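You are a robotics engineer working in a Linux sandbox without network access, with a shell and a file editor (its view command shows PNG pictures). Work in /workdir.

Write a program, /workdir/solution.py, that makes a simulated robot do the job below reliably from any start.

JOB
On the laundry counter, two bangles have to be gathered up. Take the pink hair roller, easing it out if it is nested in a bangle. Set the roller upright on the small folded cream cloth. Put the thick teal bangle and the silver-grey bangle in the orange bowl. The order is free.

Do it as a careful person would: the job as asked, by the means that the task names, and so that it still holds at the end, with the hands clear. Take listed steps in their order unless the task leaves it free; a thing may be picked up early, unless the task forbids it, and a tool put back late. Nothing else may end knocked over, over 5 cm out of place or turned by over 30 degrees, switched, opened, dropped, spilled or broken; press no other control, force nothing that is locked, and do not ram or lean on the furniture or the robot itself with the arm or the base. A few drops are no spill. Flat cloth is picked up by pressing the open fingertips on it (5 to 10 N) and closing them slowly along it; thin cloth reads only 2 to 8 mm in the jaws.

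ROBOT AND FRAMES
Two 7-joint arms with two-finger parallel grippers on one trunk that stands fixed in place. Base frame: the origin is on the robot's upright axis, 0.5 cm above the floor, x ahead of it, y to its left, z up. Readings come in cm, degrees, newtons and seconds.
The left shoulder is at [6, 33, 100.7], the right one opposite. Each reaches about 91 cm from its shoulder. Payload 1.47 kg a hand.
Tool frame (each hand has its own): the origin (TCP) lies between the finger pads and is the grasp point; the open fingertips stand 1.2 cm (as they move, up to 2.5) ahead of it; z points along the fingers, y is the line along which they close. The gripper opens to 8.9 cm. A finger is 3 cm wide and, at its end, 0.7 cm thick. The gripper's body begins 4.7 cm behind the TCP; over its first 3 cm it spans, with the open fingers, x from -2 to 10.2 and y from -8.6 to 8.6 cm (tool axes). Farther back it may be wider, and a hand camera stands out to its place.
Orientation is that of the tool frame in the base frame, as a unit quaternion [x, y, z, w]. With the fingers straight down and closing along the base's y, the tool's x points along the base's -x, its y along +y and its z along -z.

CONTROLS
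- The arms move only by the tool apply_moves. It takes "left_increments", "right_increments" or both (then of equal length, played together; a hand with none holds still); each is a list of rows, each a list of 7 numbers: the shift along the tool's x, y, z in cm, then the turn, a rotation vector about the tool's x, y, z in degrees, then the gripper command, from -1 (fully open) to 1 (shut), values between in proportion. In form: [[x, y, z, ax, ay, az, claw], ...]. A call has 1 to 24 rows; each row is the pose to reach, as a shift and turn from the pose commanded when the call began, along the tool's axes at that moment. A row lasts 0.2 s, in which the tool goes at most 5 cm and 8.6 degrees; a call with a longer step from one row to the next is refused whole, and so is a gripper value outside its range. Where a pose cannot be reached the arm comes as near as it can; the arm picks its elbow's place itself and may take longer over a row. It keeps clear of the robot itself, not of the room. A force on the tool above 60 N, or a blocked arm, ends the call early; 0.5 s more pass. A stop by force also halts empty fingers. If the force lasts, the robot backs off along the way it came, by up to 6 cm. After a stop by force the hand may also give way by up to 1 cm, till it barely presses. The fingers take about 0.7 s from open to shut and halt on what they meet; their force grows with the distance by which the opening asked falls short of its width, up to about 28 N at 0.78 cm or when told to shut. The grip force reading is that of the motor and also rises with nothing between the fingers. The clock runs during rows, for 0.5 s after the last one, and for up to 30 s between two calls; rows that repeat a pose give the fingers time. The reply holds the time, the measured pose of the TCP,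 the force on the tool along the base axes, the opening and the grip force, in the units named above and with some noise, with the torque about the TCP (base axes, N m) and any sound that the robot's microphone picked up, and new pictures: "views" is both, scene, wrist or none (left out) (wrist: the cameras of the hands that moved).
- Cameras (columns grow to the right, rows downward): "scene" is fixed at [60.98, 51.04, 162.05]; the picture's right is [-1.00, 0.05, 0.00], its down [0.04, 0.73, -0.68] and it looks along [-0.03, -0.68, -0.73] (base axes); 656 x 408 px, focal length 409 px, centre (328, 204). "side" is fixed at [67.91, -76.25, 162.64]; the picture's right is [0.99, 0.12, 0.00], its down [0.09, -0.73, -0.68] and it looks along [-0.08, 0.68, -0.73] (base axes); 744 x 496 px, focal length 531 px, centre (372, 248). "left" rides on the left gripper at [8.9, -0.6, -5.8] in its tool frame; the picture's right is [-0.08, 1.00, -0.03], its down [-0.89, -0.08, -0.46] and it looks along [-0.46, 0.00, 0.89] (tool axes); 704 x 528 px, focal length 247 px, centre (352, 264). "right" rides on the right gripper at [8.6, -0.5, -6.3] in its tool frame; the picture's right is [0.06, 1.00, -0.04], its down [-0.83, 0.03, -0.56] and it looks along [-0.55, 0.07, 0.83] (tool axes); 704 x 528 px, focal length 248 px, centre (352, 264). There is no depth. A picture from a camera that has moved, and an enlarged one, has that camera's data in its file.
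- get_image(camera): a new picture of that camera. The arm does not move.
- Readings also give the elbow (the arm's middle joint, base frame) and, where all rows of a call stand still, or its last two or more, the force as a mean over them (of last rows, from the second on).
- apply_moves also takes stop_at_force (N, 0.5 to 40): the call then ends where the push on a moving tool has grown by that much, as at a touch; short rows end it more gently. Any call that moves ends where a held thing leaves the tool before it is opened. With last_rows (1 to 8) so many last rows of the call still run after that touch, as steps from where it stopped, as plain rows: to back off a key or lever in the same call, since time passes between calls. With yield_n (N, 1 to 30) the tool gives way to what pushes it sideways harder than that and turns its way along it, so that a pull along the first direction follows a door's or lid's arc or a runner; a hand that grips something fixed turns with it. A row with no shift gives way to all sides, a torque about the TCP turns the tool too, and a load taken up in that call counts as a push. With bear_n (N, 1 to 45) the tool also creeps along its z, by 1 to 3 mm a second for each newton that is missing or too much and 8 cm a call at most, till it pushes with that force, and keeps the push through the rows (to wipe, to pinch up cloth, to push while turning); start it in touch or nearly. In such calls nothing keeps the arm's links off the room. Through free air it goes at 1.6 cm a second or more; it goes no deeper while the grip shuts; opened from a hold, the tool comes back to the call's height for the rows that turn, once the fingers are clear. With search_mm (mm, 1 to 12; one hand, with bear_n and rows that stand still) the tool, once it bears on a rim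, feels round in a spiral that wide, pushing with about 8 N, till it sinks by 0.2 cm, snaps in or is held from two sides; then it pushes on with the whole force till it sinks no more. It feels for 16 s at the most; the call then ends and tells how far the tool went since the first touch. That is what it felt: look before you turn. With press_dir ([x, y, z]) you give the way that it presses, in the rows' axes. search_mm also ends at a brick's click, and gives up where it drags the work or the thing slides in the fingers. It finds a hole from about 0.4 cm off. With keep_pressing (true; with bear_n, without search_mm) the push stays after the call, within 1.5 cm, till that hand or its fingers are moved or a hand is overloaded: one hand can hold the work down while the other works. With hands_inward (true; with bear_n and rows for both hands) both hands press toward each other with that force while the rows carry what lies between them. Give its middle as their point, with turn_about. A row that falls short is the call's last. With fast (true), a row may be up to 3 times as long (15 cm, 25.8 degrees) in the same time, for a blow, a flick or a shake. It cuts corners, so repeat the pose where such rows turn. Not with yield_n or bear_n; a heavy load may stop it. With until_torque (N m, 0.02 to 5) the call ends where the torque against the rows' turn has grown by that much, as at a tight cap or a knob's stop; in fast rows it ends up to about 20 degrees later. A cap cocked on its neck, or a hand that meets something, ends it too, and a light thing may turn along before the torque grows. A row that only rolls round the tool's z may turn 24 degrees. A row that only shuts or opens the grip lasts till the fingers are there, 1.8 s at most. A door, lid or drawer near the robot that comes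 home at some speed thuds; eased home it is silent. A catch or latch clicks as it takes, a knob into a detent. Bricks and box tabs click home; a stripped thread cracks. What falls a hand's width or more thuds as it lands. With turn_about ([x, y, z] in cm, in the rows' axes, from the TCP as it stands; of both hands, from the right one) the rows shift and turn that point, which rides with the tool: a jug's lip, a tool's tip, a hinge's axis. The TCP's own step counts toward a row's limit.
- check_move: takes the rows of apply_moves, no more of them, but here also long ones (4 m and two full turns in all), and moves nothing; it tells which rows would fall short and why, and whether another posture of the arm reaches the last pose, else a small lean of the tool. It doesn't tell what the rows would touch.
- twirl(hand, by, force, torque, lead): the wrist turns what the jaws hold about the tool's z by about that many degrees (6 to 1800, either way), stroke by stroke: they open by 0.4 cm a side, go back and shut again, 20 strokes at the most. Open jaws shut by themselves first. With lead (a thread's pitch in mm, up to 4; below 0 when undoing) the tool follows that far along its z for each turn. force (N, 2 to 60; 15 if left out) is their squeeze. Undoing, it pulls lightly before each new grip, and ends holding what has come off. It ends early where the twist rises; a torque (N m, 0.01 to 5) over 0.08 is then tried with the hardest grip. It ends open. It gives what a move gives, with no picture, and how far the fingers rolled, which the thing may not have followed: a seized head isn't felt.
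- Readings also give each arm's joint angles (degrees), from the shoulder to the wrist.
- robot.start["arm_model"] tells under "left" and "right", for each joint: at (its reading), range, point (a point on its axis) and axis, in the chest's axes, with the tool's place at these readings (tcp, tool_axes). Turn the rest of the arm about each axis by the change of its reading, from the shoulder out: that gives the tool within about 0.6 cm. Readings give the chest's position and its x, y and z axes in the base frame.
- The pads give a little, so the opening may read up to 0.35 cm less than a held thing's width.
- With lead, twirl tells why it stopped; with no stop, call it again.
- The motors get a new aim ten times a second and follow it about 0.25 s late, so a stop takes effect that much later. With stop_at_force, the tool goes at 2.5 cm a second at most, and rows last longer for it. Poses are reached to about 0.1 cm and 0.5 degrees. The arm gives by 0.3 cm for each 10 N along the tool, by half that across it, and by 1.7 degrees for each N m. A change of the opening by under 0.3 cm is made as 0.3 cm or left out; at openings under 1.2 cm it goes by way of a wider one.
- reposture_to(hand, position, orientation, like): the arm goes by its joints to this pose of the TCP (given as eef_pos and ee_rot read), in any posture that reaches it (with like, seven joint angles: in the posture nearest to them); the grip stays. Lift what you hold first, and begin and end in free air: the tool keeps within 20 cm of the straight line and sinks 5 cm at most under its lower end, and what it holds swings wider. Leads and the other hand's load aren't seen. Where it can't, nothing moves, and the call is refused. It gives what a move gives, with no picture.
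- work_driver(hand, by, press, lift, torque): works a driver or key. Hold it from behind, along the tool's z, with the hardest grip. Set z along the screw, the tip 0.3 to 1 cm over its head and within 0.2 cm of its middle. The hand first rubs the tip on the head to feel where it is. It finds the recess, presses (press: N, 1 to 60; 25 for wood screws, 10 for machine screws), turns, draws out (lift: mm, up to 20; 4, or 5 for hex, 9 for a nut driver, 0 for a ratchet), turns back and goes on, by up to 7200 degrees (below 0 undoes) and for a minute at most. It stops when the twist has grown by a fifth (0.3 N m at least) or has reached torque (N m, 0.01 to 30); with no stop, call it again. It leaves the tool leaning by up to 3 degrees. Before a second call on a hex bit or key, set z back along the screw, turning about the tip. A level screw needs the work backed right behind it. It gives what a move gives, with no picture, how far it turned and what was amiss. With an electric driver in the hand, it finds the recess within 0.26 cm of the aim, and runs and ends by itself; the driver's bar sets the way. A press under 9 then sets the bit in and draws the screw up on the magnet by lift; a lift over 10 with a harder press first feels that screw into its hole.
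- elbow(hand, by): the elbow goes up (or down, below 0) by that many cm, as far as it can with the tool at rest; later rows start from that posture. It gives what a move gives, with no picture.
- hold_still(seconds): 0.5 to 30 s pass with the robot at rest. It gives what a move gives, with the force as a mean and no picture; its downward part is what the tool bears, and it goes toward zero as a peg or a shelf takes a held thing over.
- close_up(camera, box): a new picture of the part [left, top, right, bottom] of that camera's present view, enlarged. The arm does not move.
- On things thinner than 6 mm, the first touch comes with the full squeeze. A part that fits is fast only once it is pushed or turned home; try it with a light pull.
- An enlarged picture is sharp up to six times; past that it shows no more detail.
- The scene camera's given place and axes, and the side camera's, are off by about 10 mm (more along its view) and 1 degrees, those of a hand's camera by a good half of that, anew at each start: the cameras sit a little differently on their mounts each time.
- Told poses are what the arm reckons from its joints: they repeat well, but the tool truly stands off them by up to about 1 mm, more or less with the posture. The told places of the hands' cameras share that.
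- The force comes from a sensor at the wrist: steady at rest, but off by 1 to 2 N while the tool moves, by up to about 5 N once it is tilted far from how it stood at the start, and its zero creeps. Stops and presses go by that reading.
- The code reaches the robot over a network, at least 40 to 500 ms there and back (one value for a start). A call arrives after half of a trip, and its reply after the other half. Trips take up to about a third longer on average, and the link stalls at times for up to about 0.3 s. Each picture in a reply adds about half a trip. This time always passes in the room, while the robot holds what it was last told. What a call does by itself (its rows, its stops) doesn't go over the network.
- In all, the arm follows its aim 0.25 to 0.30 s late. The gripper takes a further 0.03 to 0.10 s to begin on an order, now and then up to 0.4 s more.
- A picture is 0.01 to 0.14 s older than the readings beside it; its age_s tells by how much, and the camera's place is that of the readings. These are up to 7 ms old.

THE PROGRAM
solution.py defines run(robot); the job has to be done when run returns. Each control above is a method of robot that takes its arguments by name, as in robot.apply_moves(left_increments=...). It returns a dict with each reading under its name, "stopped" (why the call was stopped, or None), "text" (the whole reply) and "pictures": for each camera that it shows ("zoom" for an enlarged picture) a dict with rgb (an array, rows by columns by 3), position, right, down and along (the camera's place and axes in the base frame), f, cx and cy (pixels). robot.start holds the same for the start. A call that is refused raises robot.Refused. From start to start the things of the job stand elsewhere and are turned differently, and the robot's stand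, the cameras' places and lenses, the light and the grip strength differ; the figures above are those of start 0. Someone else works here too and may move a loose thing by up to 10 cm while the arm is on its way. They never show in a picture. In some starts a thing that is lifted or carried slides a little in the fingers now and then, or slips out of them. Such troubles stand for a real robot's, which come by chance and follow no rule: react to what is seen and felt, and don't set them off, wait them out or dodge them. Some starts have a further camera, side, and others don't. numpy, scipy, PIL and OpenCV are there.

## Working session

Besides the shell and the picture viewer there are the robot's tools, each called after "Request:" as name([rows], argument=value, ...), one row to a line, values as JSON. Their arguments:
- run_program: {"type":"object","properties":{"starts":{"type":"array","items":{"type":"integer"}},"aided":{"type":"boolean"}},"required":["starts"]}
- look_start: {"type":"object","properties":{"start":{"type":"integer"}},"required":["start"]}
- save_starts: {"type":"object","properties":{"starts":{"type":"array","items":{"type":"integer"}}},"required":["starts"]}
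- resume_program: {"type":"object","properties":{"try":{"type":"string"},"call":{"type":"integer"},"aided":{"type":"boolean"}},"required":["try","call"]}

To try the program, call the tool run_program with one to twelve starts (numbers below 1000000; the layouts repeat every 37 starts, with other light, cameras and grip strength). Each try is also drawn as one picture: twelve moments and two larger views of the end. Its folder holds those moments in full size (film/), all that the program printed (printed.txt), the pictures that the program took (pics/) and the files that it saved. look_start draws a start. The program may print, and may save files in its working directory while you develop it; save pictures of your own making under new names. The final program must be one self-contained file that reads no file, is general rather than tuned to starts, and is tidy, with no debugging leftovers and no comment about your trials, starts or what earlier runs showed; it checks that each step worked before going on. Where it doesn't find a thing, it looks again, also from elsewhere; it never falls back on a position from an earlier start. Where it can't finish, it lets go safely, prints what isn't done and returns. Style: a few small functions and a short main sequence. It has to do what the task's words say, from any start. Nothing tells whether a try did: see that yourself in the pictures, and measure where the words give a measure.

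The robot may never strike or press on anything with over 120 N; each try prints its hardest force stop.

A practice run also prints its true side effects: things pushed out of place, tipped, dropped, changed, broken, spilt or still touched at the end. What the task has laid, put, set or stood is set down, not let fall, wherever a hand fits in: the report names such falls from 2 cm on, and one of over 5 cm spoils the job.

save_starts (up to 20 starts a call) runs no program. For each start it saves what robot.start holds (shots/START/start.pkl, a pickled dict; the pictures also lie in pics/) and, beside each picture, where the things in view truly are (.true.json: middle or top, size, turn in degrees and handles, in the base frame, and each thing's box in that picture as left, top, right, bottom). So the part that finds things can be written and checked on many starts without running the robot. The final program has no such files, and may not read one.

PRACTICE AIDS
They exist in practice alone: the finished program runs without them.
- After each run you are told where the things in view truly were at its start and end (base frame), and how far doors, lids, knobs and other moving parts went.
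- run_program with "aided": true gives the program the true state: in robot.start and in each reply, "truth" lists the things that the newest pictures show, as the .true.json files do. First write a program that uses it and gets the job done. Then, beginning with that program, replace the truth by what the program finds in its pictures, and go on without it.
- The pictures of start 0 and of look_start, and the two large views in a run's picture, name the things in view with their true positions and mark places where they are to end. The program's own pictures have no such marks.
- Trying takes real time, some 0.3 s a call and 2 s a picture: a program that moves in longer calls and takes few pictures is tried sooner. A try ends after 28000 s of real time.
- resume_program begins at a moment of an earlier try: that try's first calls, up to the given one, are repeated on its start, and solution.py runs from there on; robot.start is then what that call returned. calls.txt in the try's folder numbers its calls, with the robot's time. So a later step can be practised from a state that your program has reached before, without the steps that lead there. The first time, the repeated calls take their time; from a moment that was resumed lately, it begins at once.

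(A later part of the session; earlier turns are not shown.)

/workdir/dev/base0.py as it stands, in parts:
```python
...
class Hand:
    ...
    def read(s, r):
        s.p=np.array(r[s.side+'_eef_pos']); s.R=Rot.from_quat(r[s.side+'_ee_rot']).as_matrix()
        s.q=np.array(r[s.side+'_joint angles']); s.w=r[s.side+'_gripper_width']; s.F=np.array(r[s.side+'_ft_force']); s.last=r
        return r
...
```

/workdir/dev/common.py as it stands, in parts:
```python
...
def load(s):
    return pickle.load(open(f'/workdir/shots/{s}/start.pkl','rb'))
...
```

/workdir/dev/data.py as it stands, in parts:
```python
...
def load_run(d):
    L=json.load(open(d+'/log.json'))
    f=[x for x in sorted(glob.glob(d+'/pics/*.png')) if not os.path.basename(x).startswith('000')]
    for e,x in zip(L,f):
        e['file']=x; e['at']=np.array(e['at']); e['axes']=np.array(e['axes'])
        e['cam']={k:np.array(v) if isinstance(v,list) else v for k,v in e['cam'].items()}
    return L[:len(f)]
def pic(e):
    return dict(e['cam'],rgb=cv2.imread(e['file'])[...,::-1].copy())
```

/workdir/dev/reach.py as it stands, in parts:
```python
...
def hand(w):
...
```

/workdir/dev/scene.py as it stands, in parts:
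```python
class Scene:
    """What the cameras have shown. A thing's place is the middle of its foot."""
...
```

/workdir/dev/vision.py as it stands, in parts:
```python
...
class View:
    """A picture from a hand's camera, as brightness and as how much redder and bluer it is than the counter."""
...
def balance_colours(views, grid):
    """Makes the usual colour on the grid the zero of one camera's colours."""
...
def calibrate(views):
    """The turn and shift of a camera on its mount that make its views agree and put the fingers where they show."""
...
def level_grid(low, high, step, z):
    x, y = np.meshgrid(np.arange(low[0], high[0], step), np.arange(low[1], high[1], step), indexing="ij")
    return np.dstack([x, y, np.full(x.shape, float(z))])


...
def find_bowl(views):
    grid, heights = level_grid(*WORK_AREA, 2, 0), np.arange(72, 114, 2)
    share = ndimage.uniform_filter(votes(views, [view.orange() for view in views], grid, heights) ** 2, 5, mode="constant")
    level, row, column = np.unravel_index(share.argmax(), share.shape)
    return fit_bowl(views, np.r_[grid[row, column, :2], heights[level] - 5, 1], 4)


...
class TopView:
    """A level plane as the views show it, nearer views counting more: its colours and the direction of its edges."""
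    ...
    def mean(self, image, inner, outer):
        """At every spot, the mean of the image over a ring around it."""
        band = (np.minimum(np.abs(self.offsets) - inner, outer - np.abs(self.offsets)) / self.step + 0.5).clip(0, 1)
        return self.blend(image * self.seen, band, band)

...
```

```bash
cd /workdir; cat dev/task.py dev/dbg.py
```

```text
# ---------------------------------------------------------------- getting about

PARKED = 65, 36, 22, 10  # bearing, distance and height from the shoulder, and the fingers' tilt and roll
LOOKOUTS = (42, 37, 24, 30, 0), (14, 48, 25, 56, 10), (5, 46, 20, 25, 55), (-12, 52, 26, 60, 0), (-30, 50, 22, 38, -25)


def unfold(hands):
    """Brings both arms out to the sides with their elbows up, the outer one first."""
    for hand in sorted(hands, key=lambda hand: -hand.outward * hand.at[1]):
        at, axes = hand.station(*PARKED)
        hand.note(hand.robot.reposture_to(hand=hand.side, position=at.tolist(), like=[-65, 0, 0, 70, 0, 100, 0],
                                          orientation=Rotation.from_matrix(axes).as_quat().tolist()))


def route(scene, hand, at, axes, limit):
    """The way to a pose that first draws the hand in to a distance from the shoulder, and what it costs."""
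    def drawn_in(point):
        return point - heading(hand.bearing(point)) * max(0, level_distance(point, hand.shoulder) - limit)

    poses = [(hand.at, hand.axes), (drawn_in(hand.at), hand.axes), (drawn_in(at), axes), (at, axes)]
    posts, worst = scene.posts(), 0
    for (start, start_axes), (end, end_axes) in zip(poses, poses[1:]):
        turn = Rotation.from_matrix(start_axes.T @ end_axes).as_rotvec()
        for part in np.linspace(0, 1, 20):
            pose = start + part * (end - start), start_axes @ Rotation.from_rotvec(part * turn).as_matrix()
            worst = max(worst, intrusion(posts, hand.body(*pose, hand.opening)))
    return Plan(cost=worst - limit / 200, poses=poses[1:])


def travel(scene, hand, at, axes):
    way = cheapest(route(scene, hand, at, axes, limit) for limit in (99, 76, 70, 64, 58, 52))
    for point, turned in way.poses:
        if np.linalg.norm(point - hand.at) > 0.4 or np.abs(turned - hand.axes).max() > 0.02:
            hand.move(point, turned, 3 if hand.taken else 4.5)


def bring(scene, hand, at, axes):
    """Takes a hand to a pose over the counter, with the other one parked."""
    for other in scene.hands:
        if other is not hand:
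            travel(scene, other, *other.station(*PARKED))
    travel(scene, hand, at, axes)


def survey(scene):
    """Looks over the counter with both hands, each time from somewhat other places."""
    views, turn = [], (0, 8, -8)[scene.surveys % 3]
    scene.surveys += 1
    for hand in scene.hands:
        hand.asked = FULL_OPEN
        for bearing, *rest in LOOKOUTS:
            bring(scene, hand, *hand.station(bearing + turn, *rest))
            views.append(hand.look())
    scene.learn(views)


def overlook(scene, name, back=10):
    """A view of a thing from above and before it, by the hand that holds something or else by the nearer one."""
    place = scene.places[name]
    hand = min(scene.hands, key=lambda hand: (not hand.taken, level_distance(place, hand.shoulder) > 92, level_distance(place, hand.at)))
    distance, yaw = level_distance(place, hand.shoulder), hand.bearing(place)
    back = min(back, distance - 34)
    axes = orient(yaw, np.clip(25 + 2 * back, 15, 55))
    bring(scene, hand, hand.within_reach(np.r_[place[:2], scene.rim + 11] - back * heading(yaw), axes), axes)
    return hand.look()


def relocate(scene, name, view):
    """Finds a thing near its known place, in this view or in one from further back."""
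    if not scene.spot(name, view) and not scene.spot(name, overlook(scene, name, 17)):
        scene.mistaken.append((name, scene.places[name]))
        scene.stale = True
        raise Trouble(f"the {NAMES[name]} is not where it was seen")


def approach(scene, name, planner):
    """Brings a hand over a thing, planning anew until the thing shows where the plan has it."""
    for _ in range(5):
        plan, planned = planner(), scene.places[name]
        if plan.cost > 14:
            relocate(scene, name, overlook(scene, name))
            if level_distance(scene.places[name], planned) < 1:
                break
            continue
        bring(scene, plan.hand, plan.top, plan.axes)
        relocate(scene, name, plan.hand.look())
        shift = scene.places[name] - planned
        if np.linalg.norm(shift) < 0.4:
            plan.at, plan.near = plan.at + shift, plan.near + shift
            bring(scene, plan.hand, plan.top, plan.axes)
            return plan
    raise Trouble(f"there is no clear way to the {NAMES[name]}")


# ---------------------------------------------------------------- the job

def take(scene, name, planner):
    """Picks a thing up, unless a hand already holds it, and returns that hand."""
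    for hand in scene.hands:
        if hand.taken:
            return hand
    plan = approach(scene, name, planner)
    hand, place = plan.hand, scene.places[name]
    hand.grip(plan.opening, 2)
    hand.move(plan.near, stop_at_force=5)
    if not scene.spot(name, hand.look()) or level_distance(scene.places[name], place) > 0.9:
        raise Trouble(f"the {NAMES[name]} has moved")
    if name == "roller":
        hand.move(plan.at, step=0.5, stop_at_force=4)
        width = 2 * ROLLER_RADIUS * scene.scale
    else:
        if not hand.touch(plan.at - 1.2 * UP) or hand.at[2] > plan.at[2] + 0.6:
            raise Trouble(f"the fingers did not meet the counter at the {NAMES[name]}")
        width = 2 * BANGLES[name][1] * scene.scale
    plan.at = hand.at
    hand.grip(0)
    if not width - 0.6 < hand.opening < width + 0.9:
        raise Trouble(f"the grip missed the {NAMES[name]}")
    hand.taken = plan
    hand.move(plan.near, step=0.5)
    hand.move(plan.top, step=2)
    return hand


def set_down(hand, plan, slack):
    """Lowers what a hand holds till it touches or is slack under the plan's pose, lets go of it and leaves."""
    hand.move(plan.near, stop_at_force=4)
    if hand.opening < EMPTY:
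        raise Trouble(f"the {hand.side} hand has lost its load")
    hand.touch(plan.at - slack * UP)
    hand.taken = None
    hand.grip(plan.opening)
    hand.move(plan.near, step=0.6)
    hand.move(plan.top, step=2)


def stand_roller(scene, name):
    if not scene.roller_on_cloth():
        hand = take(scene, name, lambda: plan_roller_move(scene, scene.hands))
        relocate(scene, "cloth", overlook(scene, "cloth"))
        plan = plan_roller(scene, hand, scene.cloth_top(), hand.taken.tilt)
        if plan.cost > 14:
            scene.stale = True
            raise Trouble("there is no clear way to the cloth")
        bring(scene, hand, plan.top, plan.axes)
        set_down(hand, plan, 1.5)
        scene.places[name] = scene.cloth_top()
    view = overlook(scene, "cloth")
    relocate(scene, "cloth", view)
    relocate(scene, name, view)
    if not scene.roller_on_cloth():
        raise Trouble("the roller does not stand on the cloth")


def stow_bangle(scene, name):
    hand = take(scene, name, lambda: plan_bangle_move(scene, scene.hands, name))
    set_down(hand, approach(scene, "bowl", lambda: plan_lay(scene, hand, name, hand.taken.load)), 0)
    if not scene.in_bowl(name, hand.look()) and not scene.in_bowl(name, overlook(scene, "bowl", 7)):
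        scene.stale = True
        raise Trouble(f"the {NAMES[name]} does not show in the bowl")


def back_off(scene):
    """After trouble: finds out whether a hand still holds its load, and raises it clear of the things."""
    for hand in scene.hands:
        if hand.taken:
            hand.grip(0)
            if hand.opening < EMPTY:
                hand.taken, scene.stale = None, True
        if not hand.taken and hand.asked == 0:
            hand.grip(hand.opening + 1.5)
        if scene.z is not None and hand.at[2] < scene.rim + 2:
            hand.move(hand.within_reach(hand.at + 2.5 * UP, hand.axes), step=0.6)
            hand.move(hand.within_reach(way_out(hand.at, hand.axes, scene.rim + 9), hand.axes), step=2)


def put_back(scene):
    for hand in scene.hands:
        if hand.taken:
            bring(scene, hand, hand.taken.top, hand.taken.axes)
            set_down(hand, hand.taken, 0.3)


def persist(scene, step, name):
    """Tries a step until it has worked, a few times at most, and tells whether it has."""
    troubled = False
    for _ in range(6):
        try:
            if troubled:
                back_off(scene)
            if scene.stale:
                put_back(scene)
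                survey(scene)
            step(scene, name)
            return True
        except (Trouble, scene.hands[0].robot.Refused) as trouble:
            print("Trouble:", trouble)
            troubled = True
    return False


def clear_hands(scene):
    try:
        back_off(scene)
        put_back(scene)
        for hand in scene.hands:
            travel(scene, hand, *hand.station(*PARKED))
    except (Trouble, scene.hands[0].robot.Refused) as trouble:
        print("The hands could not be parked:", trouble)


def run(robot):
    scene = Scene([Hand(robot, "left"), Hand(robot, "right")])
    unfold(scene.hands)
    done = {}
    for step, name in ((stand_roller, "roller"), (stow_bangle, "teal"), (stow_bangle, "silver"), (stand_roller, "roller")):
        done[name] = persist(scene, step, name)
        if not done[name]:
            clear_hands(scene)
    clear_hands(scene)
    for name, worked in done.items():
        print(f"The {NAMES[name]} is {'in its place' if worked else 'NOT in its place'}.")


# ---- dev-only tracing
import json, sys, time, traceback
LOG, TRUE, LAST, TR = [], {}, {}, open('trace.txt', 'w', buffering=1)
np.set_printoptions(suppress=True, precision=2, linewidth=200, legacy='1.25')
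def tr(*a): print(*a, file=TR)
def named(things):
    out = {}
    for t in things:
        n = t['name']
        if n == 'bangle': n = 'teal' if t['size'][2] / t['size'][0] > 0.2 else 'silver'
        out[{'hair roller': 'roller', 'polishing cloth': 'cloth', 'drip bowl': 'bowl'}.get(n, n)] = t
    return out
def where(): return '/'.join(f.name for f in traceback.extract_stack() if f.name in ('survey', 'take', 'approach', 'set_down', 'overlook', 'back_off', 'put_back', 'touch', 'grip', 'travel', 'clear_hands'))
def wrap(owner, name):
    def deco(f):
        if owner is None: old = globals()[name]; globals()[name] = lambda *a, **k: f(old, *a, **k)
        else: old = getattr(owner, name); setattr(owner, name, lambda *a, **k: f(old, *a, **k))
    return deco
@wrap(Hand, 'note')
def _(old, self, reply):
    r = old(self, reply); s = self.side
    tr("   ", s[0], "t", reply["time"], where(), self.at, "w", self.opening, "F", reply[s + "_ft_force"], "q", np.round(reply[s + "_joint angles"]).astype(int), (r or "")[:130], {k: v for k, v in reply.items() if not k.startswith(("left", "right", "chest", "t", "pictures", "stopped", "arm_model"))} or "")
    T = named(reply.get('truth', [])); TRUE.update(T)
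    for k, t in T.items():
        if 'tilt' not in t or 'socks' in k or 'caps' in k or 'pod' in k or k == 'flannel': continue
        c = np.array(t['centre']); rel = (c - self.at) @ self.axes
        if k in LAST and np.linalg.norm(c - LAST[k][0]) > .25 and np.linalg.norm(rel - LAST[k][1]) > .25:
            tr('      moved', k, LAST[k][0], '->', c, 'tilt', t['tilt'], 'in tool', LAST[k][1].round(1), '->', rel.round(1))
        LAST[k] = c, rel
    return r
@wrap(Hand, 'look')
def _(old, hand):
    r = hand.robot.get_image(camera=hand.side); TRUE.update(named(r.get('truth', [])))
    p = dict(r['pictures'][hand.side]); p.pop('rgb')
    LOG.append(dict(tag=where(), side=hand.side, at=hand.at.tolist(), axes=hand.axes.tolist(), opening=hand.opening, truth=dict(TRUE), mount=hand.mount.tolist(), tint=hand.tint.tolist(), uses=[], cam={k: np.asarray(v).tolist() for k, v in p.items()}))
    return View(hand, r['pictures'][hand.side])
def err(name, p): return (np.array(p[:2]) - TRUE[name]['centre'][:2]) if name in TRUE else ''
@wrap(Scene, 'search')
def _(old, self, name, views, *a):
    p, q = old(self, name, views, *a); tr('  search', name, len(views), where(), p, 'score %.2f' % q, 'err', err(name, p)); LOG[-1]['uses'].append(name); return p, q
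@wrap(None, 'fit_bowl')
def _(old, views, *a):
    p, q = old(views, *a); tr('  search bowl', len(views), where(), p, 'score %.2f' % q, 'err', err('bowl', p), TRUE.get('bowl', {}).get('foot_top_z')); LOG[-1]['uses'].append('bowl'); return p, q
@wrap(Scene, 'in_bowl')
def _(old, self, name, view):
    r = old(self, name, view); tr('  in_bowl', name, r); LOG[-1]['uses'].append('in_' + name); return r
@wrap(Scene, 'learn')
def _(old, self, views):
    t = time.process_time(); old(self, views); tr('  learn %.1fs' % (time.process_time() - t), [(round(c[0]), round(c[1]), c[3]) for c in self.clutter], [h.mount for h in self.hands])
    for e in LOG[-len(views):]:
        h = self.hands[e['side'] == 'right']; e['mount'], e['tint'], e['z'], e['scale'], e['clutter'] = h.mount.tolist(), h.tint.tolist(), self.z, self.scale, self.clutter
@wrap(None, 'approach')
def _(old, scene, name, planner):
    p = old(scene, name, planner); a = p.axes; tilt = np.degrees(np.arccos(-a[2, 2])); yaw = np.degrees(np.arctan2(a[1, 2], a[0, 2]))
    tr('  plan', name, p.hand.side, 'cost %.1f tilt %.0f turn %.0f roll %.0f' % (p.cost, tilt, yaw - p.hand.bearing(p.at), Rotation.from_matrix(orient(yaw, tilt).T @ a).as_rotvec(degrees=True)[2]), p.at); return p
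@wrap(Trouble, '__init__')
def _(old, self, text): old(self, text); tr('  TROUBLE', text)
@wrap(None, 'run')
def _(old, robot):
    try: old(robot)
    finally: json.dump(LOG, open('log.json', 'w'))
```

```bash
cd /workdir/runs/008_start1030; cat printed.txt; grep -n -E "search|plan|TROUBLE|learn|in_bowl" trace.txt | cut -c1-200; ls; ls pics | head -50
```

```text
Trouble: the cloth is not where it was seen
Trouble: the right hand fell short: out of reach
Trouble: the right hand fell short: out of reach
Trouble: the right hand fell short: out of reach
Trouble: the right hand fell short: out of reach
Trouble: the right hand fell short: out of reach
The hands could not be parked: the right hand fell short: out of reach
The hands could not be parked: the right hand fell short: out of reach
The hair roller is NOT in its place.
The teal bangle is in its place.
The silver bangle is in its place.
16:  search bowl 10 survey [78.62 -3.2  90.94  1.04] score 0.99 err [ 0.12 -0.  ] [91.0, 100.4]
17:  search roller 10 survey [ 53.5  -13.89  90.94] score 0.91 err [0.   0.01]
18:  search cloth 10 survey [55.91  0.5  90.94] score 0.62 err [-0.19 -0.1 ]
19:  search teal 10 survey [ 53.   -13.97  90.94] score 0.92 err [ 0.   -0.07]
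20:  search silver 10 survey [ 53.68 -25.48  90.94] score 0.86 err [ 0.08 -0.08]
21:  learn 9.1s [(49, -76, 30), (53, -91, 30), (82, -70, 30), (96, -45, 30), (101, 62, 30), (104, -48, 30), (49, -83, 4), (60, -65, 4), (72, -62, 4), (80, -71, 4), (99, -46, 4), (108, 71, 4)] [array([
23:  search roller 1 take/approach [ 53.5  -13.83  90.94] score 1.03 err [0.   0.07]
24:  plan roller right cost 0.1 tilt 30 turn -0 roll -0 [ 53.22 -13.95  96.66]
27:  search roller 1 take [ 53.58 -13.83  90.94] score 0.73 err [0.08 0.07]
33:  search cloth 1  [58.4  -0.13 90.94] score 0.39 err [ 2.3  -0.73]
35:  search cloth 1  [56.05  0.5  90.94] score 0.53 err [-0.05 -0.1 ]
44:  search cloth 1  [55.87  0.5  90.94] score 0.56 err [-0.23 -0.1 ]
45:  search roller 1  [56.05  0.47 92.18] score 0.74 err [ 0.05 -0.03]
47:  search teal 1 take/approach [ 52.93 -13.92  90.94] score 1.03 err [-0.07 -0.02]
48:  plan teal right cost 1.2 tilt 40 turn -3 roll -0 [ 53.27 -16.95  93.8 ]
51:  search teal 1 take [ 52.93 -13.92  90.94] score 1.04 err [-0.07 -0.02]
57:  search bowl 1 approach [78.48 -3.2  90.94  1.04] score 1.00 err [-0.02  0.  ] [91.0, 100.4]
58:  plan bowl right cost 1.2 tilt 32 turn 1 roll -30 [81.18 -3.17 95.86]
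65:  in_bowl teal True
67:  search silver 1 take/approach [ 53.68 -25.46  90.94] score 1.09 err [ 0.08 -0.06]
68:  plan silver right cost 1.1 tilt 40 turn 2 roll -0 [ 52.44 -22.73  93.82]
71:  search silver 1 take [ 53.74 -25.45  90.94] score 1.00 err [ 0.14 -0.05]
77:  search bowl 1 approach [78.5  -3.21 90.94  1.04] score 1.00 err [-0.   -0.01] [91.0, 100.4]
78:  plan bowl right cost 1.1 tilt 32 turn -0 roll 30 [80.7  -1.76 95.54]
85:  in_bowl silver True
87:  search cloth 1  [55.68  0.65 90.94] score 0.51 err [-0.42  0.05]
89:  search cloth 1  [55.96  0.47 90.94] score 0.50 err [-0.14 -0.13]
90:  TROUBLE the cloth is not where it was seen
103:  search bowl 10 survey [78.56 -3.22 90.96  1.04] score 0.99 err [ 0.06 -0.02] [91.0, 100.4]
104:  search roller 10 survey [24.   47.26 90.96] score 0.46 err [-32.    46.76]
105:  search cloth 10 survey [89.72 -3.79 90.96] score 0.43 err [33.62 -4.39]
106:  search teal 10 survey [ 47.29 -85.08  90.96] score 0.26 err [-32.21 -83.38]
107:  search silver 10 survey [99.05 40.74 90.96] score 0.49 err [18.75 44.74]
108:  learn 8.7s [(48, -78, 30), (52, -91, 30), (82, -70, 30), (90, -46, 30), (96, -44, 30), (101, 64, 30), (49, -83, 4), (60, -65, 4), (72, -62, 4), (80, -71, 4), (85, -74, 4), (98, -46, 4), (108, 70
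111:  search roller 1 take/approach [21.97 43.92 90.96] score 0.32 err [-34.03  43.42]
113:  TROUBLE the right hand fell short: out of reach
115:  search roller 1 take/approach [22.05 43.82 90.96] score 0.31 err [-33.95  43.32]
117:  TROUBLE the right hand fell short: out of reach
119:  search roller 1 take/approach [21.95 43.9  90.96] score 0.29 err [-34.05  43.4 ]
121:  TROUBLE the right hand fell short: out of reach
123:  search roller 1 take/approach [22.06 43.95 90.96] score 0.32 err [-33.94  43.45]
125:  TROUBLE the right hand fell short: out of reach
127:  search roller 1 take/approach [22.06 43.95 90.96] score 0.30 err [-33.94  43.45]
129:  TROUBLE the right hand fell short: out of reach
131:  TROUBLE the right hand fell short: out of reach
133:  TROUBLE the right hand fell short: out of reach
calls.txt
film
film.png
log.json
pics
printed.txt
solution.py
trace.txt
000_left.json
000_left.png
000_right.json
000_right.png
000_scene.json
000_scene.png
000_side.json
000_side.png
005_left.json
005_left.png
007_left.json
007_left.png
010_left.json
010_left.png
012_left.json
012_left.png
014_left.json
014_left.png
018_right.json
018_right.png
020_right.json
020_right.png
023_right.json
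023_right.png
025_right.json
025_right.png
027_right.json
027_right.png
030_right.json
030_right.png
034_right.json
034_right.png
042_right.json
042_right.png
044_right.json
044_right.png
056_right.json
056_right.png
059_right.json
059_right.png
063_right.json
063_right.png
071_right.json
071_right.png
078_right.json
078_right.png
081_right.json
081_right.png
084_right.json
084_right.png
```

```bash
cd /workdir/runs/008_start1030; sed -n 84,135p trace.txt | cut -c1-220; cat ../../dev/mont.py ../../dev/off.py ../../dev/data.py; ls pics/*.png | wc -l; ls pics/*.png
```

```text
    r t 185.9 set_down [ 77.49  -3.08 107.44] w 2.31 F [0.7, -0.5, 0.1] q [  2  48  45  51 -39  60  45]  
  in_bowl silver True
    r t 189.0 overlook/travel [ 47.63  -5.13 111.35] w 2.31 F [0.5, -0.8, -0.4] q [-96  34 136 134 -49  33  35]  
  search cloth 1  [55.68  0.65 90.94] score 0.51 err [-0.42  0.05]
    r t 191.7 overlook/travel [ 41.84  -8.92 111.33] w 2.31 F [1.1, -1.0, -0.2] q [-111   50  146  151  -63   27   45]  
  search cloth 1  [55.96  0.47 90.94] score 0.50 err [-0.14 -0.13]
  TROUBLE the cloth is not where it was seen
    r t 196.1 survey/travel [ 21.39 -65.73 122.78] w 2.31 F [-0.3, 0.0, 0.4] q [-147   53  140   94  -46  118   43]  
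    l t 197.8 survey/travel [ 29.9   61.24 124.57] w 8.88 F [0.0, 0.0, 0.0] q [-40 -38  -6 115  -6  73   5]  
    l t 200.3 survey/travel [ 50.47  51.12 125.79] w 8.88 F [-0.3, 0.1, 0.1] q [-21 -33  -1 127  -1  29  -9]  
    l t 203.4 survey/travel [ 50.76  43.41 120.72] w 8.88 F [-0.1, 0.1, 0.2] q [ -4 -20  -7 107  -4  68 -53]  
    l t 206.2 survey/travel [ 57.96  29.32 126.6 ] w 8.88 F [-0.1, 0.1, 0.0] q [ -7 -26   9 123  10  23  -6]  
    l t 208.2 survey/travel [ 52.43  14.36 122.73] w 8.88 F [-0.1, 0.1, 0.0] q [ -6 -23  22 111  14  52  15]  
    l t 212.2 survey/travel [ 21.46  65.82 122.81] w 8.88 F [0.4, -0.2, 0.4] q [-33 -26 -21  98 -11  96  10]  
    r t 214.6 survey/travel [ 29.7  -61.49 124.5 ] w 8.88 F [0.2, -0.7, -0.3] q [-144   59  150  110  -55  101   43]  
    r t 217.0 survey/travel [ 50.56 -50.85 125.76] w 8.88 F [0.9, -1.0, 0.0] q [-123   58  139  121  -74   65   36]  
    r t 220.8 survey/travel [ 50.79 -43.41 120.65] w 8.88 F [0.7, -0.5, -0.1] q [-102   50  132  103  -53   91  -18]  
    r t 223.7 survey/travel [ 57.94 -29.35 126.65] w 8.88 F [0.9, -1.7, -0.3] q [-106   46  134  118  -68   47   44]  
    r t 226.5 survey/travel [ 52.47 -14.41 122.64] w 8.88 F [0.7, -0.8, -0.1] q [-90  35 134 108 -41  63  52]  
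  search bowl 10 survey [78.56 -3.22 90.96  1.04] score 0.99 err [ 0.06 -0.02] [91.0, 100.4]
  search roller 10 survey [24.   47.26 90.96] score 0.46 err [-32.    46.76]
  search cloth 10 survey [89.72 -3.79 90.96] score 0.43 err [33.62 -4.39]
  search teal 10 survey [ 47.29 -85.08  90.96] score 0.26 err [-32.21 -83.38]
  search silver 10 survey [99.05 40.74 90.96] score 0.49 err [18.75 44.74]
  learn 8.7s [(48, -78, 30), (52, -91, 30), (82, -70, 30), (90, -46, 30), (96, -44, 30), (101, 64, 30), (49, -83, 4), (60, -65, 4), (72, -62, 4), (80, -71, 4), (85, -74, 4), (98, -46, 4), (108, 70, 4)] [array([-0.14,  0.
    r t 241.3 take/approach/travel [ 22.99  41.83 109.7 ] w 8.88 F [0.6, -0.8, 0.0] q [-92 -27 169  91  24   3 -19]  
    r t 242.2 take/approach/travel [ 22.73  41.56 109.32] w 8.88 F [0.9, -0.6, 0.0] q [-90 -27 167  91  29   3 -23]  
  search roller 1 take/approach [21.97 43.92 90.96] score 0.32 err [-34.03  43.42]
    r t 244.9 take/approach/overlook/travel [ 20.36  31.94 110.99] w 8.88 F [0.8, -0.8, -0.1] q [-67  -8 146 113  21   5 -17]  
  TROUBLE the right hand fell short: out of reach
    r t 247.5 take/approach/travel [ 22.8   41.58 109.43] w 8.88 F [0.3, -1.0, 0.9] q [-81 -28 158  89  44   6 -34]  
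  search roller 1 take/approach [22.05 43.82 90.96] score 0.31 err [-33.95  43.32]
    r t 249.6 take/approach/overlook/travel [ 20.59  32.23 110.99] w 8.88 F [0.5, -0.9, -0.1] q [-59 -10 138 112  28   5 -22]  
  TROUBLE the right hand fell short: out of reach
    r t 252.3 take/approach/travel [ 22.67  41.62 109.28] w 8.88 F [0.4, -0.9, 0.3] q [-81 -29 157  89  43   6 -33]  
  search roller 1 take/approach [21.95 43.9  90.96] score 0.29 err [-34.05  43.4 ]
    r t 254.4 take/approach/overlook/travel [ 20.58  31.84 111.02] w 8.88 F [0.7, -0.9, -0.3] q [-59  -9 137 113  27   6 -21]  
  TROUBLE the right hand fell short: out of reach
    r t 257.0 take/approach/travel [ 22.68  41.69 109.46] w 8.88 F [0.4, -1.1, 0.3] q [-79 -29 155  88  48   7 -37]  
  search roller 1 take/approach [22.06 43.95 90.96] score 0.32 err [-33.94  43.45]
    r t 259.1 take/approach/overlook/travel [ 20.6   31.99 111.01] w 8.88 F [0.5, -0.8, -0.1] q [-56 -10 134 112  30   5 -24]  
  TROUBLE the right hand fell short: out of reach
    r t 261.7 take/approach/travel [ 22.77  41.64 109.36] w 8.88 F [0.4, -1.1, 0.3] q [-77 -30 152  88  51   8 -38]  
  search roller 1 take/approach [22.06 43.95 90.96] score 0.30 err [-33.94  43.45]
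    r t 263.8 take/approach/overlook/travel [ 20.62  32.2  110.98] w 8.88 F [0.5, -0.9, 0.3] q [-54 -11 132 112  34   6 -27]  
  TROUBLE the right hand fell short: out of reach
    r t 264.9 clear_hands/travel [ 20.58  32.14 110.97] w 8.88 F [0.4, -0.8, -0.3] q [-54 -10 132 112  33   6 -26]  
  TROUBLE the right hand fell short: out of reach
    r t 266.1 clear_hands/travel [ 20.59  32.14 110.97] w 8.88 F [0.5, -0.7, -0.1] q [-54 -10 132 112  33   6 -26]  
  TROUBLE the right hand fell short: out of reach
import sys, cv2, numpy as np
def mont(files, out, cols=3, w=660, h=440, labels=None):
    ims=[]
    for i,f in enumerate(files):
        im=cv2.imread(f) if isinstance(f,str) else f
        s=min(w/im.shape[1],h/im.shape[0])
        im=cv2.resize(im,None,fx=s,fy=s,interpolation=cv2.INTER_AREA if s<1 else cv2.INTER_CUBIC)
        c=np.zeros((h,w,3),np.uint8); c[:min(h,im.shape[0]),:min(w,im.shape[1])]=im[:h,:w]
        lab=labels[i] if labels else (f if isinstance(f,str) else str(i))
        cv2.putText(c,str(lab),(4,14),0,0.45,(0,255,255),1)
        ims.append(c)
    while len(ims)%cols: ims.append(np.zeros((h,w,3),np.uint8))
    cv2.imwrite(out,np.vstack([np.hstack(ims[i:i+cols]) for i in range(0,len(ims),cols)]))
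if __name__=='__main__':
    mont(sys.argv[2:],sys.argv[1])
"""offline helpers"""
import glob,pickle,os,sys,time
from data import *
exec(open('/workdir/dev/motion.py').read()+open('/workdir/dev/vision.py').read())
from multiprocessing import Pool
np.set_printoptions(precision=2,suppress=True,linewidth=200,legacy='1.25')
cv2.setNumThreads(1)
RUNS=sorted(glob.glob('/workdir/runs/00[67]*'))
MOUNT=pickle.load(open('/workdir/dev/mount.pkl','rb')) if os.path.exists('/workdir/dev/mount.pkl') else {}
def view(d,e):
    return View(Plan(at=e['at'],axes=e['axes'],opening=e['opening'],side=e['side'],mount=MOUNT.get((d,e['side']),np.zeros(6))),pic(e))
def pmap(f,a):
    with Pool(2) as P: return P.map(f,a)
def scale(T): return (T['bowl']['size'][0]/16+T['cloth']['size'][0]/14.2+T['cloth']['size'][1]/16.2)/3
import json,glob,cv2,numpy as np,os
def load_run(d):
    L=json.load(open(d+'/log.json'))
    f=[x for x in sorted(glob.glob(d+'/pics/*.png')) if not os.path.basename(x).startswith('000')]
    for e,x in zip(L,f):
        e['file']=x; e['at']=np.array(e['at']); e['axes']=np.array(e['axes'])
        e['cam']={k:np.array(v) if isinstance(v,list) else v for k,v in e['cam'].items()}
    return L[:len(f)]
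def pic(e):
    return dict(e['cam'],rgb=cv2.imread(e['file'])[...,::-1].copy())
44
pics/000_left.png
pics/000_right.png
pics/000_scene.png
pics/000_side.png
pics/005_left.png
pics/007_left.png
pics/010_left.png
pics/012_left.png
pics/014_left.png
pics/018_right.png
pics/020_right.png
pics/023_right.png
pics/025_right.png
pics/027_right.png
pics/030_right.png
pics/034_right.png
pics/042_right.png
pics/044_right.png
pics/056_right.png
pics/059_right.png
pics/063_right.png
pics/071_right.png
pics/078_right.png
pics/081_right.png
pics/084_right.png
pics/092_right.png
pics/099_right.png
pics/101_right.png
pics/104_right.png
pics/107_left.png
pics/109_left.png
pics/112_left.png
pics/114_left.png
pics/116_left.png
pics/120_right.png
pics/122_right.png
pics/124_right.png
pics/126_right.png
pics/129_right.png
pics/133_right.png
pics/136_right.png
pics/139_right.png
pics/143_right.png
pics/146_right.png
```

```bash
cd /workdir/runs/008_start1030/pics; python3 ../../../dev/mont.py /workdir/dev/m1.jpg 042_right.png 044_right.png 056_right.png 101_right.png 104_right.png 000_scene.png
```

```text
(no output)
```

View /workdir/dev/m1.jpg

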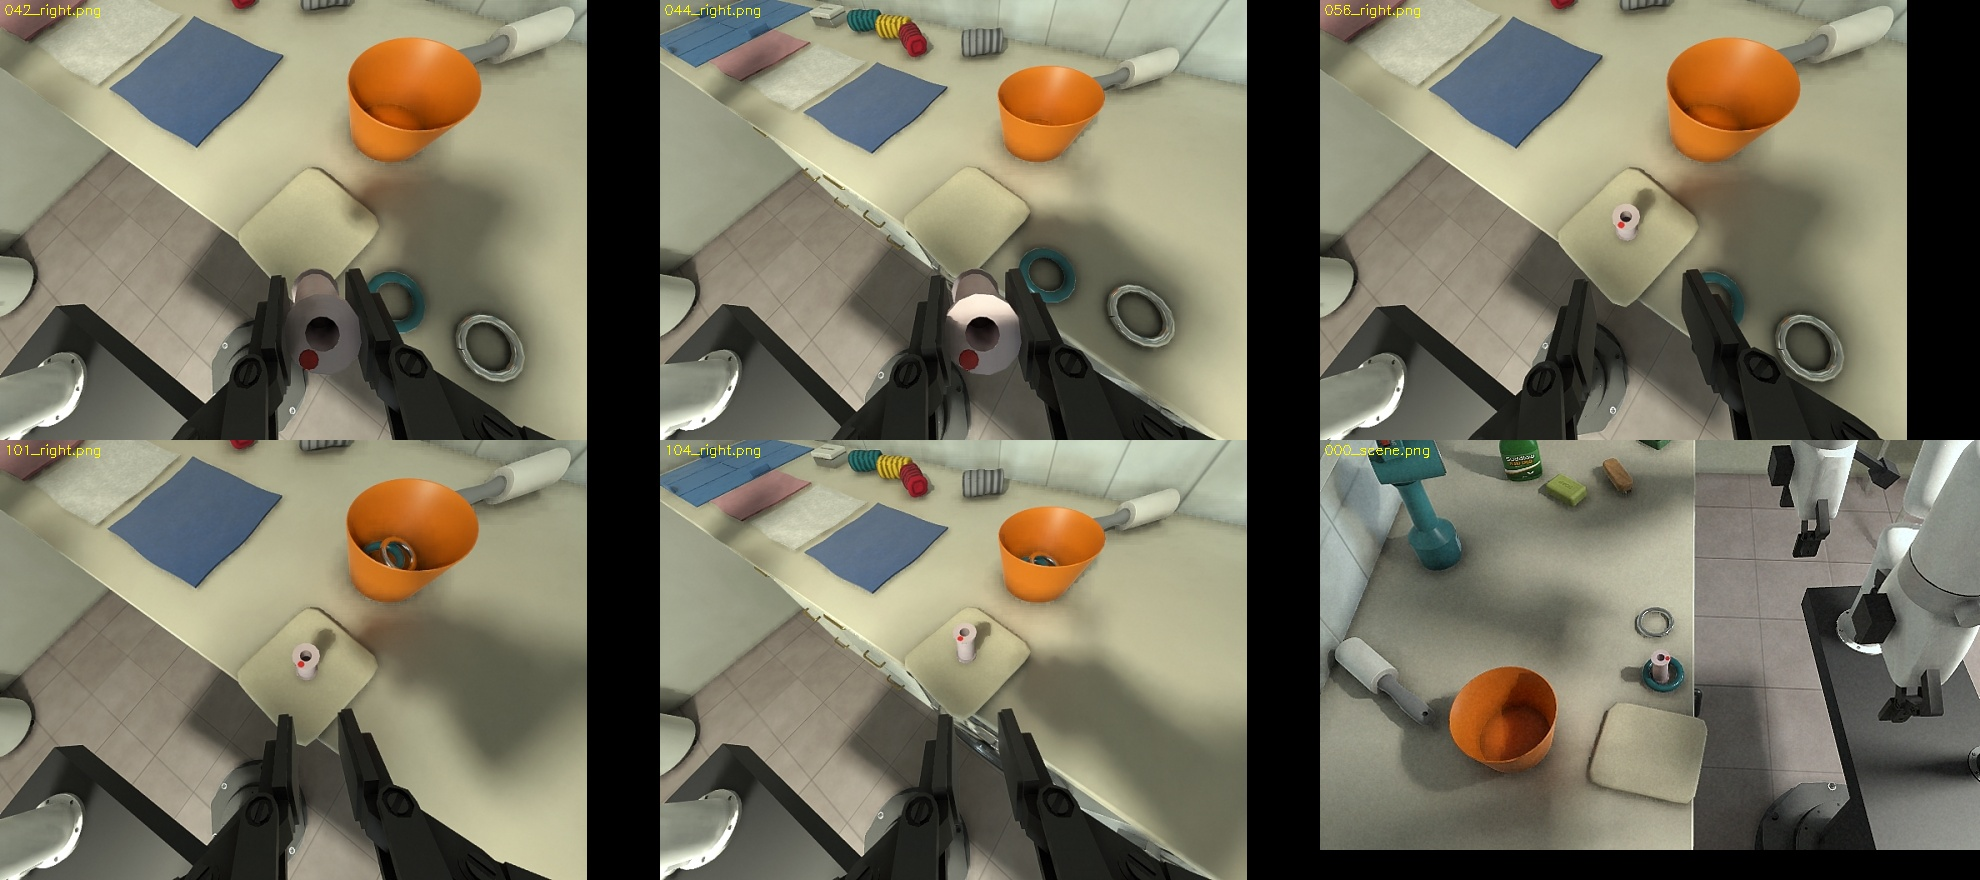

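```bash
cd /workdir/dev; cat ev_find.py | head -60; python3 - <<'E'
import json,collections
L=json.load(open('/workdir/runs/007_start1013/log.json'))
print([ (e['tag'],e['side']) for e in L])
print(L[0]['truth'].keys()); print(L[-1]['truth'].get('cloth'))
L=json.load(open('/workdir/runs/008_start1013/log.json'))
print([ (e['tag'],e['side'],e['uses']) for e in L])
for k,t in L[10]['truth'].items(): print(k,t.get('size'),t.get('centre'))
E
```

```text
from off import *
def test(vs,n,lo,hi,step,z,s,c):
    if n=='cloth': step=.25
    top=TopView(vs,lo,hi,step,z+LOOKS[n][0]*s);sc=LOOKS[n][1](top,s)*(np.linalg.norm(top.grid[...,:2],axis=2)>40)*(np.linalg.norm(top.grid[...,:2],axis=2)<112)*(np.linalg.norm(top.grid[...,:2]-B[:2],axis=2)>7);far=np.linalg.norm(top.grid[...,:2]-c[:2],axis=2)>(8 if n=='cloth' else 3)
    p,q=top.peak(sc*~far);p2,q2=top.peak(sc*far)
    return np.r_[(p-c)[:2],q,q2,p2[:2]]
def job(d):
    global B
    L=load_run(d);out=[];vs=[view(d,e) for e in L[:10]];b,_=find_bowl(vs);z,s=b[2:];B=b;t=time.time()
    for n in LOOKS: out.append((d[14:],n,'survey',test(vs,n,*WORK_AREA,.25,z,s,np.array(L[9]['truth'][n]['centre']))))
    t=time.time()-t
    for e in L:
        n=e['tag'].replace('_near','')
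        if n in LOOKS and e['truth'][n]['tilt']<3:
            c=np.array(e['truth'][n]['centre']);out.append((d[14:],n,e['tag'],test([view(d,e)],n,c-20,c+20,.125,z,s,c)))
    if d==RUNS[0]: print('time',t)
    return out
R=sum(pmap(job,RUNS),[])
for k in sorted({r[1:3] for r in R}):
    rs=[r for r in R if r[1:3]==k];E=np.array([r[3] for r in rs])
    print(k,'bias',E[:,:2].mean(0),'sd',E[:,:2].std(0),'max',np.abs(E[:,:2]).max(0),'score',np.percentile(E[:,2],[0,50]),'rival',np.percentile(E[:,3],[50,100]))
    for r in rs:
        if r[3][2]-r[3][3]<.2: print('      ',r[0],r[3])
[('survey', 'left'), ('survey', 'left'), ('survey', 'left'), ('survey', 'left'), ('survey', 'left'), ('survey', 'right'), ('survey', 'right'), ('survey', 'right'), ('survey', 'right'), ('survey', 'right'), ('roller', 'left'), ('roller_near', 'left'), ('roller_held', 'left'), ('cloth', 'left'), ('roller_done', 'left'), ('teal', 'right'), ('teal_near', 'right'), ('teal_held', 'right'), ('bowl', 'right'), ('teal_low', 'right'), ('teal_done', 'right'), ('silver', 'right'), ('silver_near', 'right'), ('silver_held', 'right'), ('bowl', 'right'), ('silver_low', 'right'), ('silver_done', 'right'), ('end', 'right')]
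dict_keys(['roller', 'cloth', 'teal', 'bowl', 'silver', 'tumble dryer water tank', 'tumble dryer program dial', 'stain brush', 'flannel'])
{'name': 'polishing cloth', 'centre': [75.3, 11.8, 93.0], 'size': [14.9, 17.0, 1.3], 'yaw': -25.0, 'tilt': 0, 'foot_top_z': [92.4, 93.7]}
[('survey', 'left', []), ('survey', 'left', []), ('survey', 'left', []), ('survey', 'left', []), ('survey', 'left', []), ('survey', 'right', []), ('survey', 'right', []), ('survey', 'right', []), ('survey', 'right', []), ('survey', 'right', ['bowl', 'roller', 'cloth', 'teal', 'silver']), ('take/approach', 'left', ['roller']), ('take', 'left', ['roller']), ('overlook', 'left', ['cloth']), ('overlook', 'left', ['cloth', 'roller']), ('overlook', 'left', ['roller']), ('take/approach', 'right', ['teal']), ('take', 'right', ['teal']), ('approach', 'right', ['bowl']), ('', 'right', ['in_teal']), ('take/approach', 'right', ['silver']), ('take', 'right', ['silver']), ('approach', 'right', ['bowl']), ('', 'right', ['in_silver']), ('overlook', 'right', ['cloth', 'roller'])]
roller [3.4, 3.4, 6.3] [53.9, -2.8, 95.5]
cloth [14.9, 17.0, 1.3] [75.3, 11.8, 93.0]
teal [8.6, 8.6, 1.9] [53.7, -2.3, 93.1]
bowl [16.8, 16.4, 9.5] [57.0, -20.8, 97.2]
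silver [8.0, 8.0, 1.4] [50.6, -39.1, 92.9]
tumble dryer water tank None [59.3, 7.5, 80.7]
tumble dryer program dial None [48.5, -10.6, 81.5]
stain brush [10.0, 3.8, 3.6] [50.4, -63.4, 94.2]
flannel None [73.7, 37.7, 92.7]
hand steamer steam switch None [79.7, -45.4, 121.4]
hand steamer [9.2, 11.7, 28.1] [78.6, -47.0, 106.5]
bar of laundry soap [8.4, 5.5, 2.9] [74.9, -64.5, 93.9]
```

```bash
cd /workdir/dev; cat > off.py <<'E'
"""offline helpers"""
import glob,pickle,os,sys,time
from data import *
exec(''.join(open('/workdir/dev/%s.py'%n).read() for n in ('motion','vision','scene','plan')))
from multiprocessing import Pool
np.set_printoptions(precision=2,suppress=True,linewidth=200,legacy='1.25')
cv2.setNumThreads(1)
def runs(pat='*'): return [d for d in sorted(glob.glob('/workdir/runs/'+pat)) if os.path.exists(d+'/log.json') and d>'/workdir/runs/006']
def pmap(f,a):
    with Pool(2) as P: return P.map(f,a,1)
def load(d):
    """log entries with .view, and a Scene with z, scale, bowl"""
    L=load_run(d);H={s:Plan(mount=np.zeros(6),tint=np.zeros(2),side=s,shoulder=np.array([6,33*k,100.7])) for s,k in (('left',1),('right',-1))}
    def view(e):
        h=H[e['side']];h.at,h.axes,h.opening=e['at'],e['axes'],e['opening'];return View(h,pic(e))
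    f=d+'/cache.pkl'
    if not os.path.exists(f):
        vs=[view(e) for e in L[:10]]
        for own in (vs[:5],vs[5:]):
            own[0].hand.mount=calibrate(own);balance_colours(own,level_grid((50,-60),(95,60),1,88.7))
        b,_=find_bowl(vs)
        for own in (vs[:5],vs[5:]): balance_colours(own,level_grid(b-26,b+[12,26,0,0],1,b[2]))
        pickle.dump(({s:(h.mount,h.tint) for s,h in H.items()},b),open(f,'wb'))
    c,b=pickle.load(open(f,'rb'))
    for s in H: H[s].mount,H[s].tint=c[s]
    S=Scene(list(H.values()));S.z,S.scale=b[2:];S.places['bowl']=b[:3]
    return L,view,S
E
cat > t.py <<'E'
from off import *
def job(d):
    L,view,S=load(d);vs=[view(e) for e in L[:10]];T=L[9]['truth']['cloth'];c=np.array(T['centre']);s=S.scale
    top=TopView(vs,c-16,c+16,.25,S.z+.9*s)
    M=cv2.getRotationMatrix2D((64,64),-T['yaw'],1/s)
    return [cv2.warpAffine(a.astype(np.float32),M,(128,128)) for a in (top.light,top.red,top.blue,np.abs(top.edges))],T['size'][0]/s,T['size'][1]/s
R=pmap(job,runs());print(np.array([r[1:] for r in R]).T)
A=np.array([r[0] for r in R]);A[:,0]-=np.median(A[:,0],axis=(1,2))[:,None,None]
A=np.concatenate([A,np.median(A,0)[None],A.mean(0)[None]])
def g(a): return np.hstack([(a[0]*300+128),(a[1]-a[2])*900+128,a[3]*255]).clip(0,255).astype(np.uint8)
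I=[g(a) for a in A]
cv2.imwrite('m1.jpg',np.vstack([np.hstack(I[i:i+5]) for i in range(0,30,5)]))
E
time python3 t.py
```

```text
[[14.18 14.22 14.2  14.32 14.17 14.26 14.17 14.19 14.19 14.21 14.24 14.33 14.15 14.26 14.28 14.11 14.21 14.24 14.13 14.09 14.16 14.32 14.3  14.22 14.15 14.1  14.17 14.19]
 [16.22 16.16 16.17 16.31 16.17 16.25 16.2  16.14 16.11 16.24 16.23 16.32 16.14 16.19 16.37 16.15 16.19 16.23 16.16 16.09 16.18 16.32 16.27 16.16 16.15 16.12 16.19 16.13]]
real	1m9.655s
user	2m7.501s
sys	0m5.858s
```

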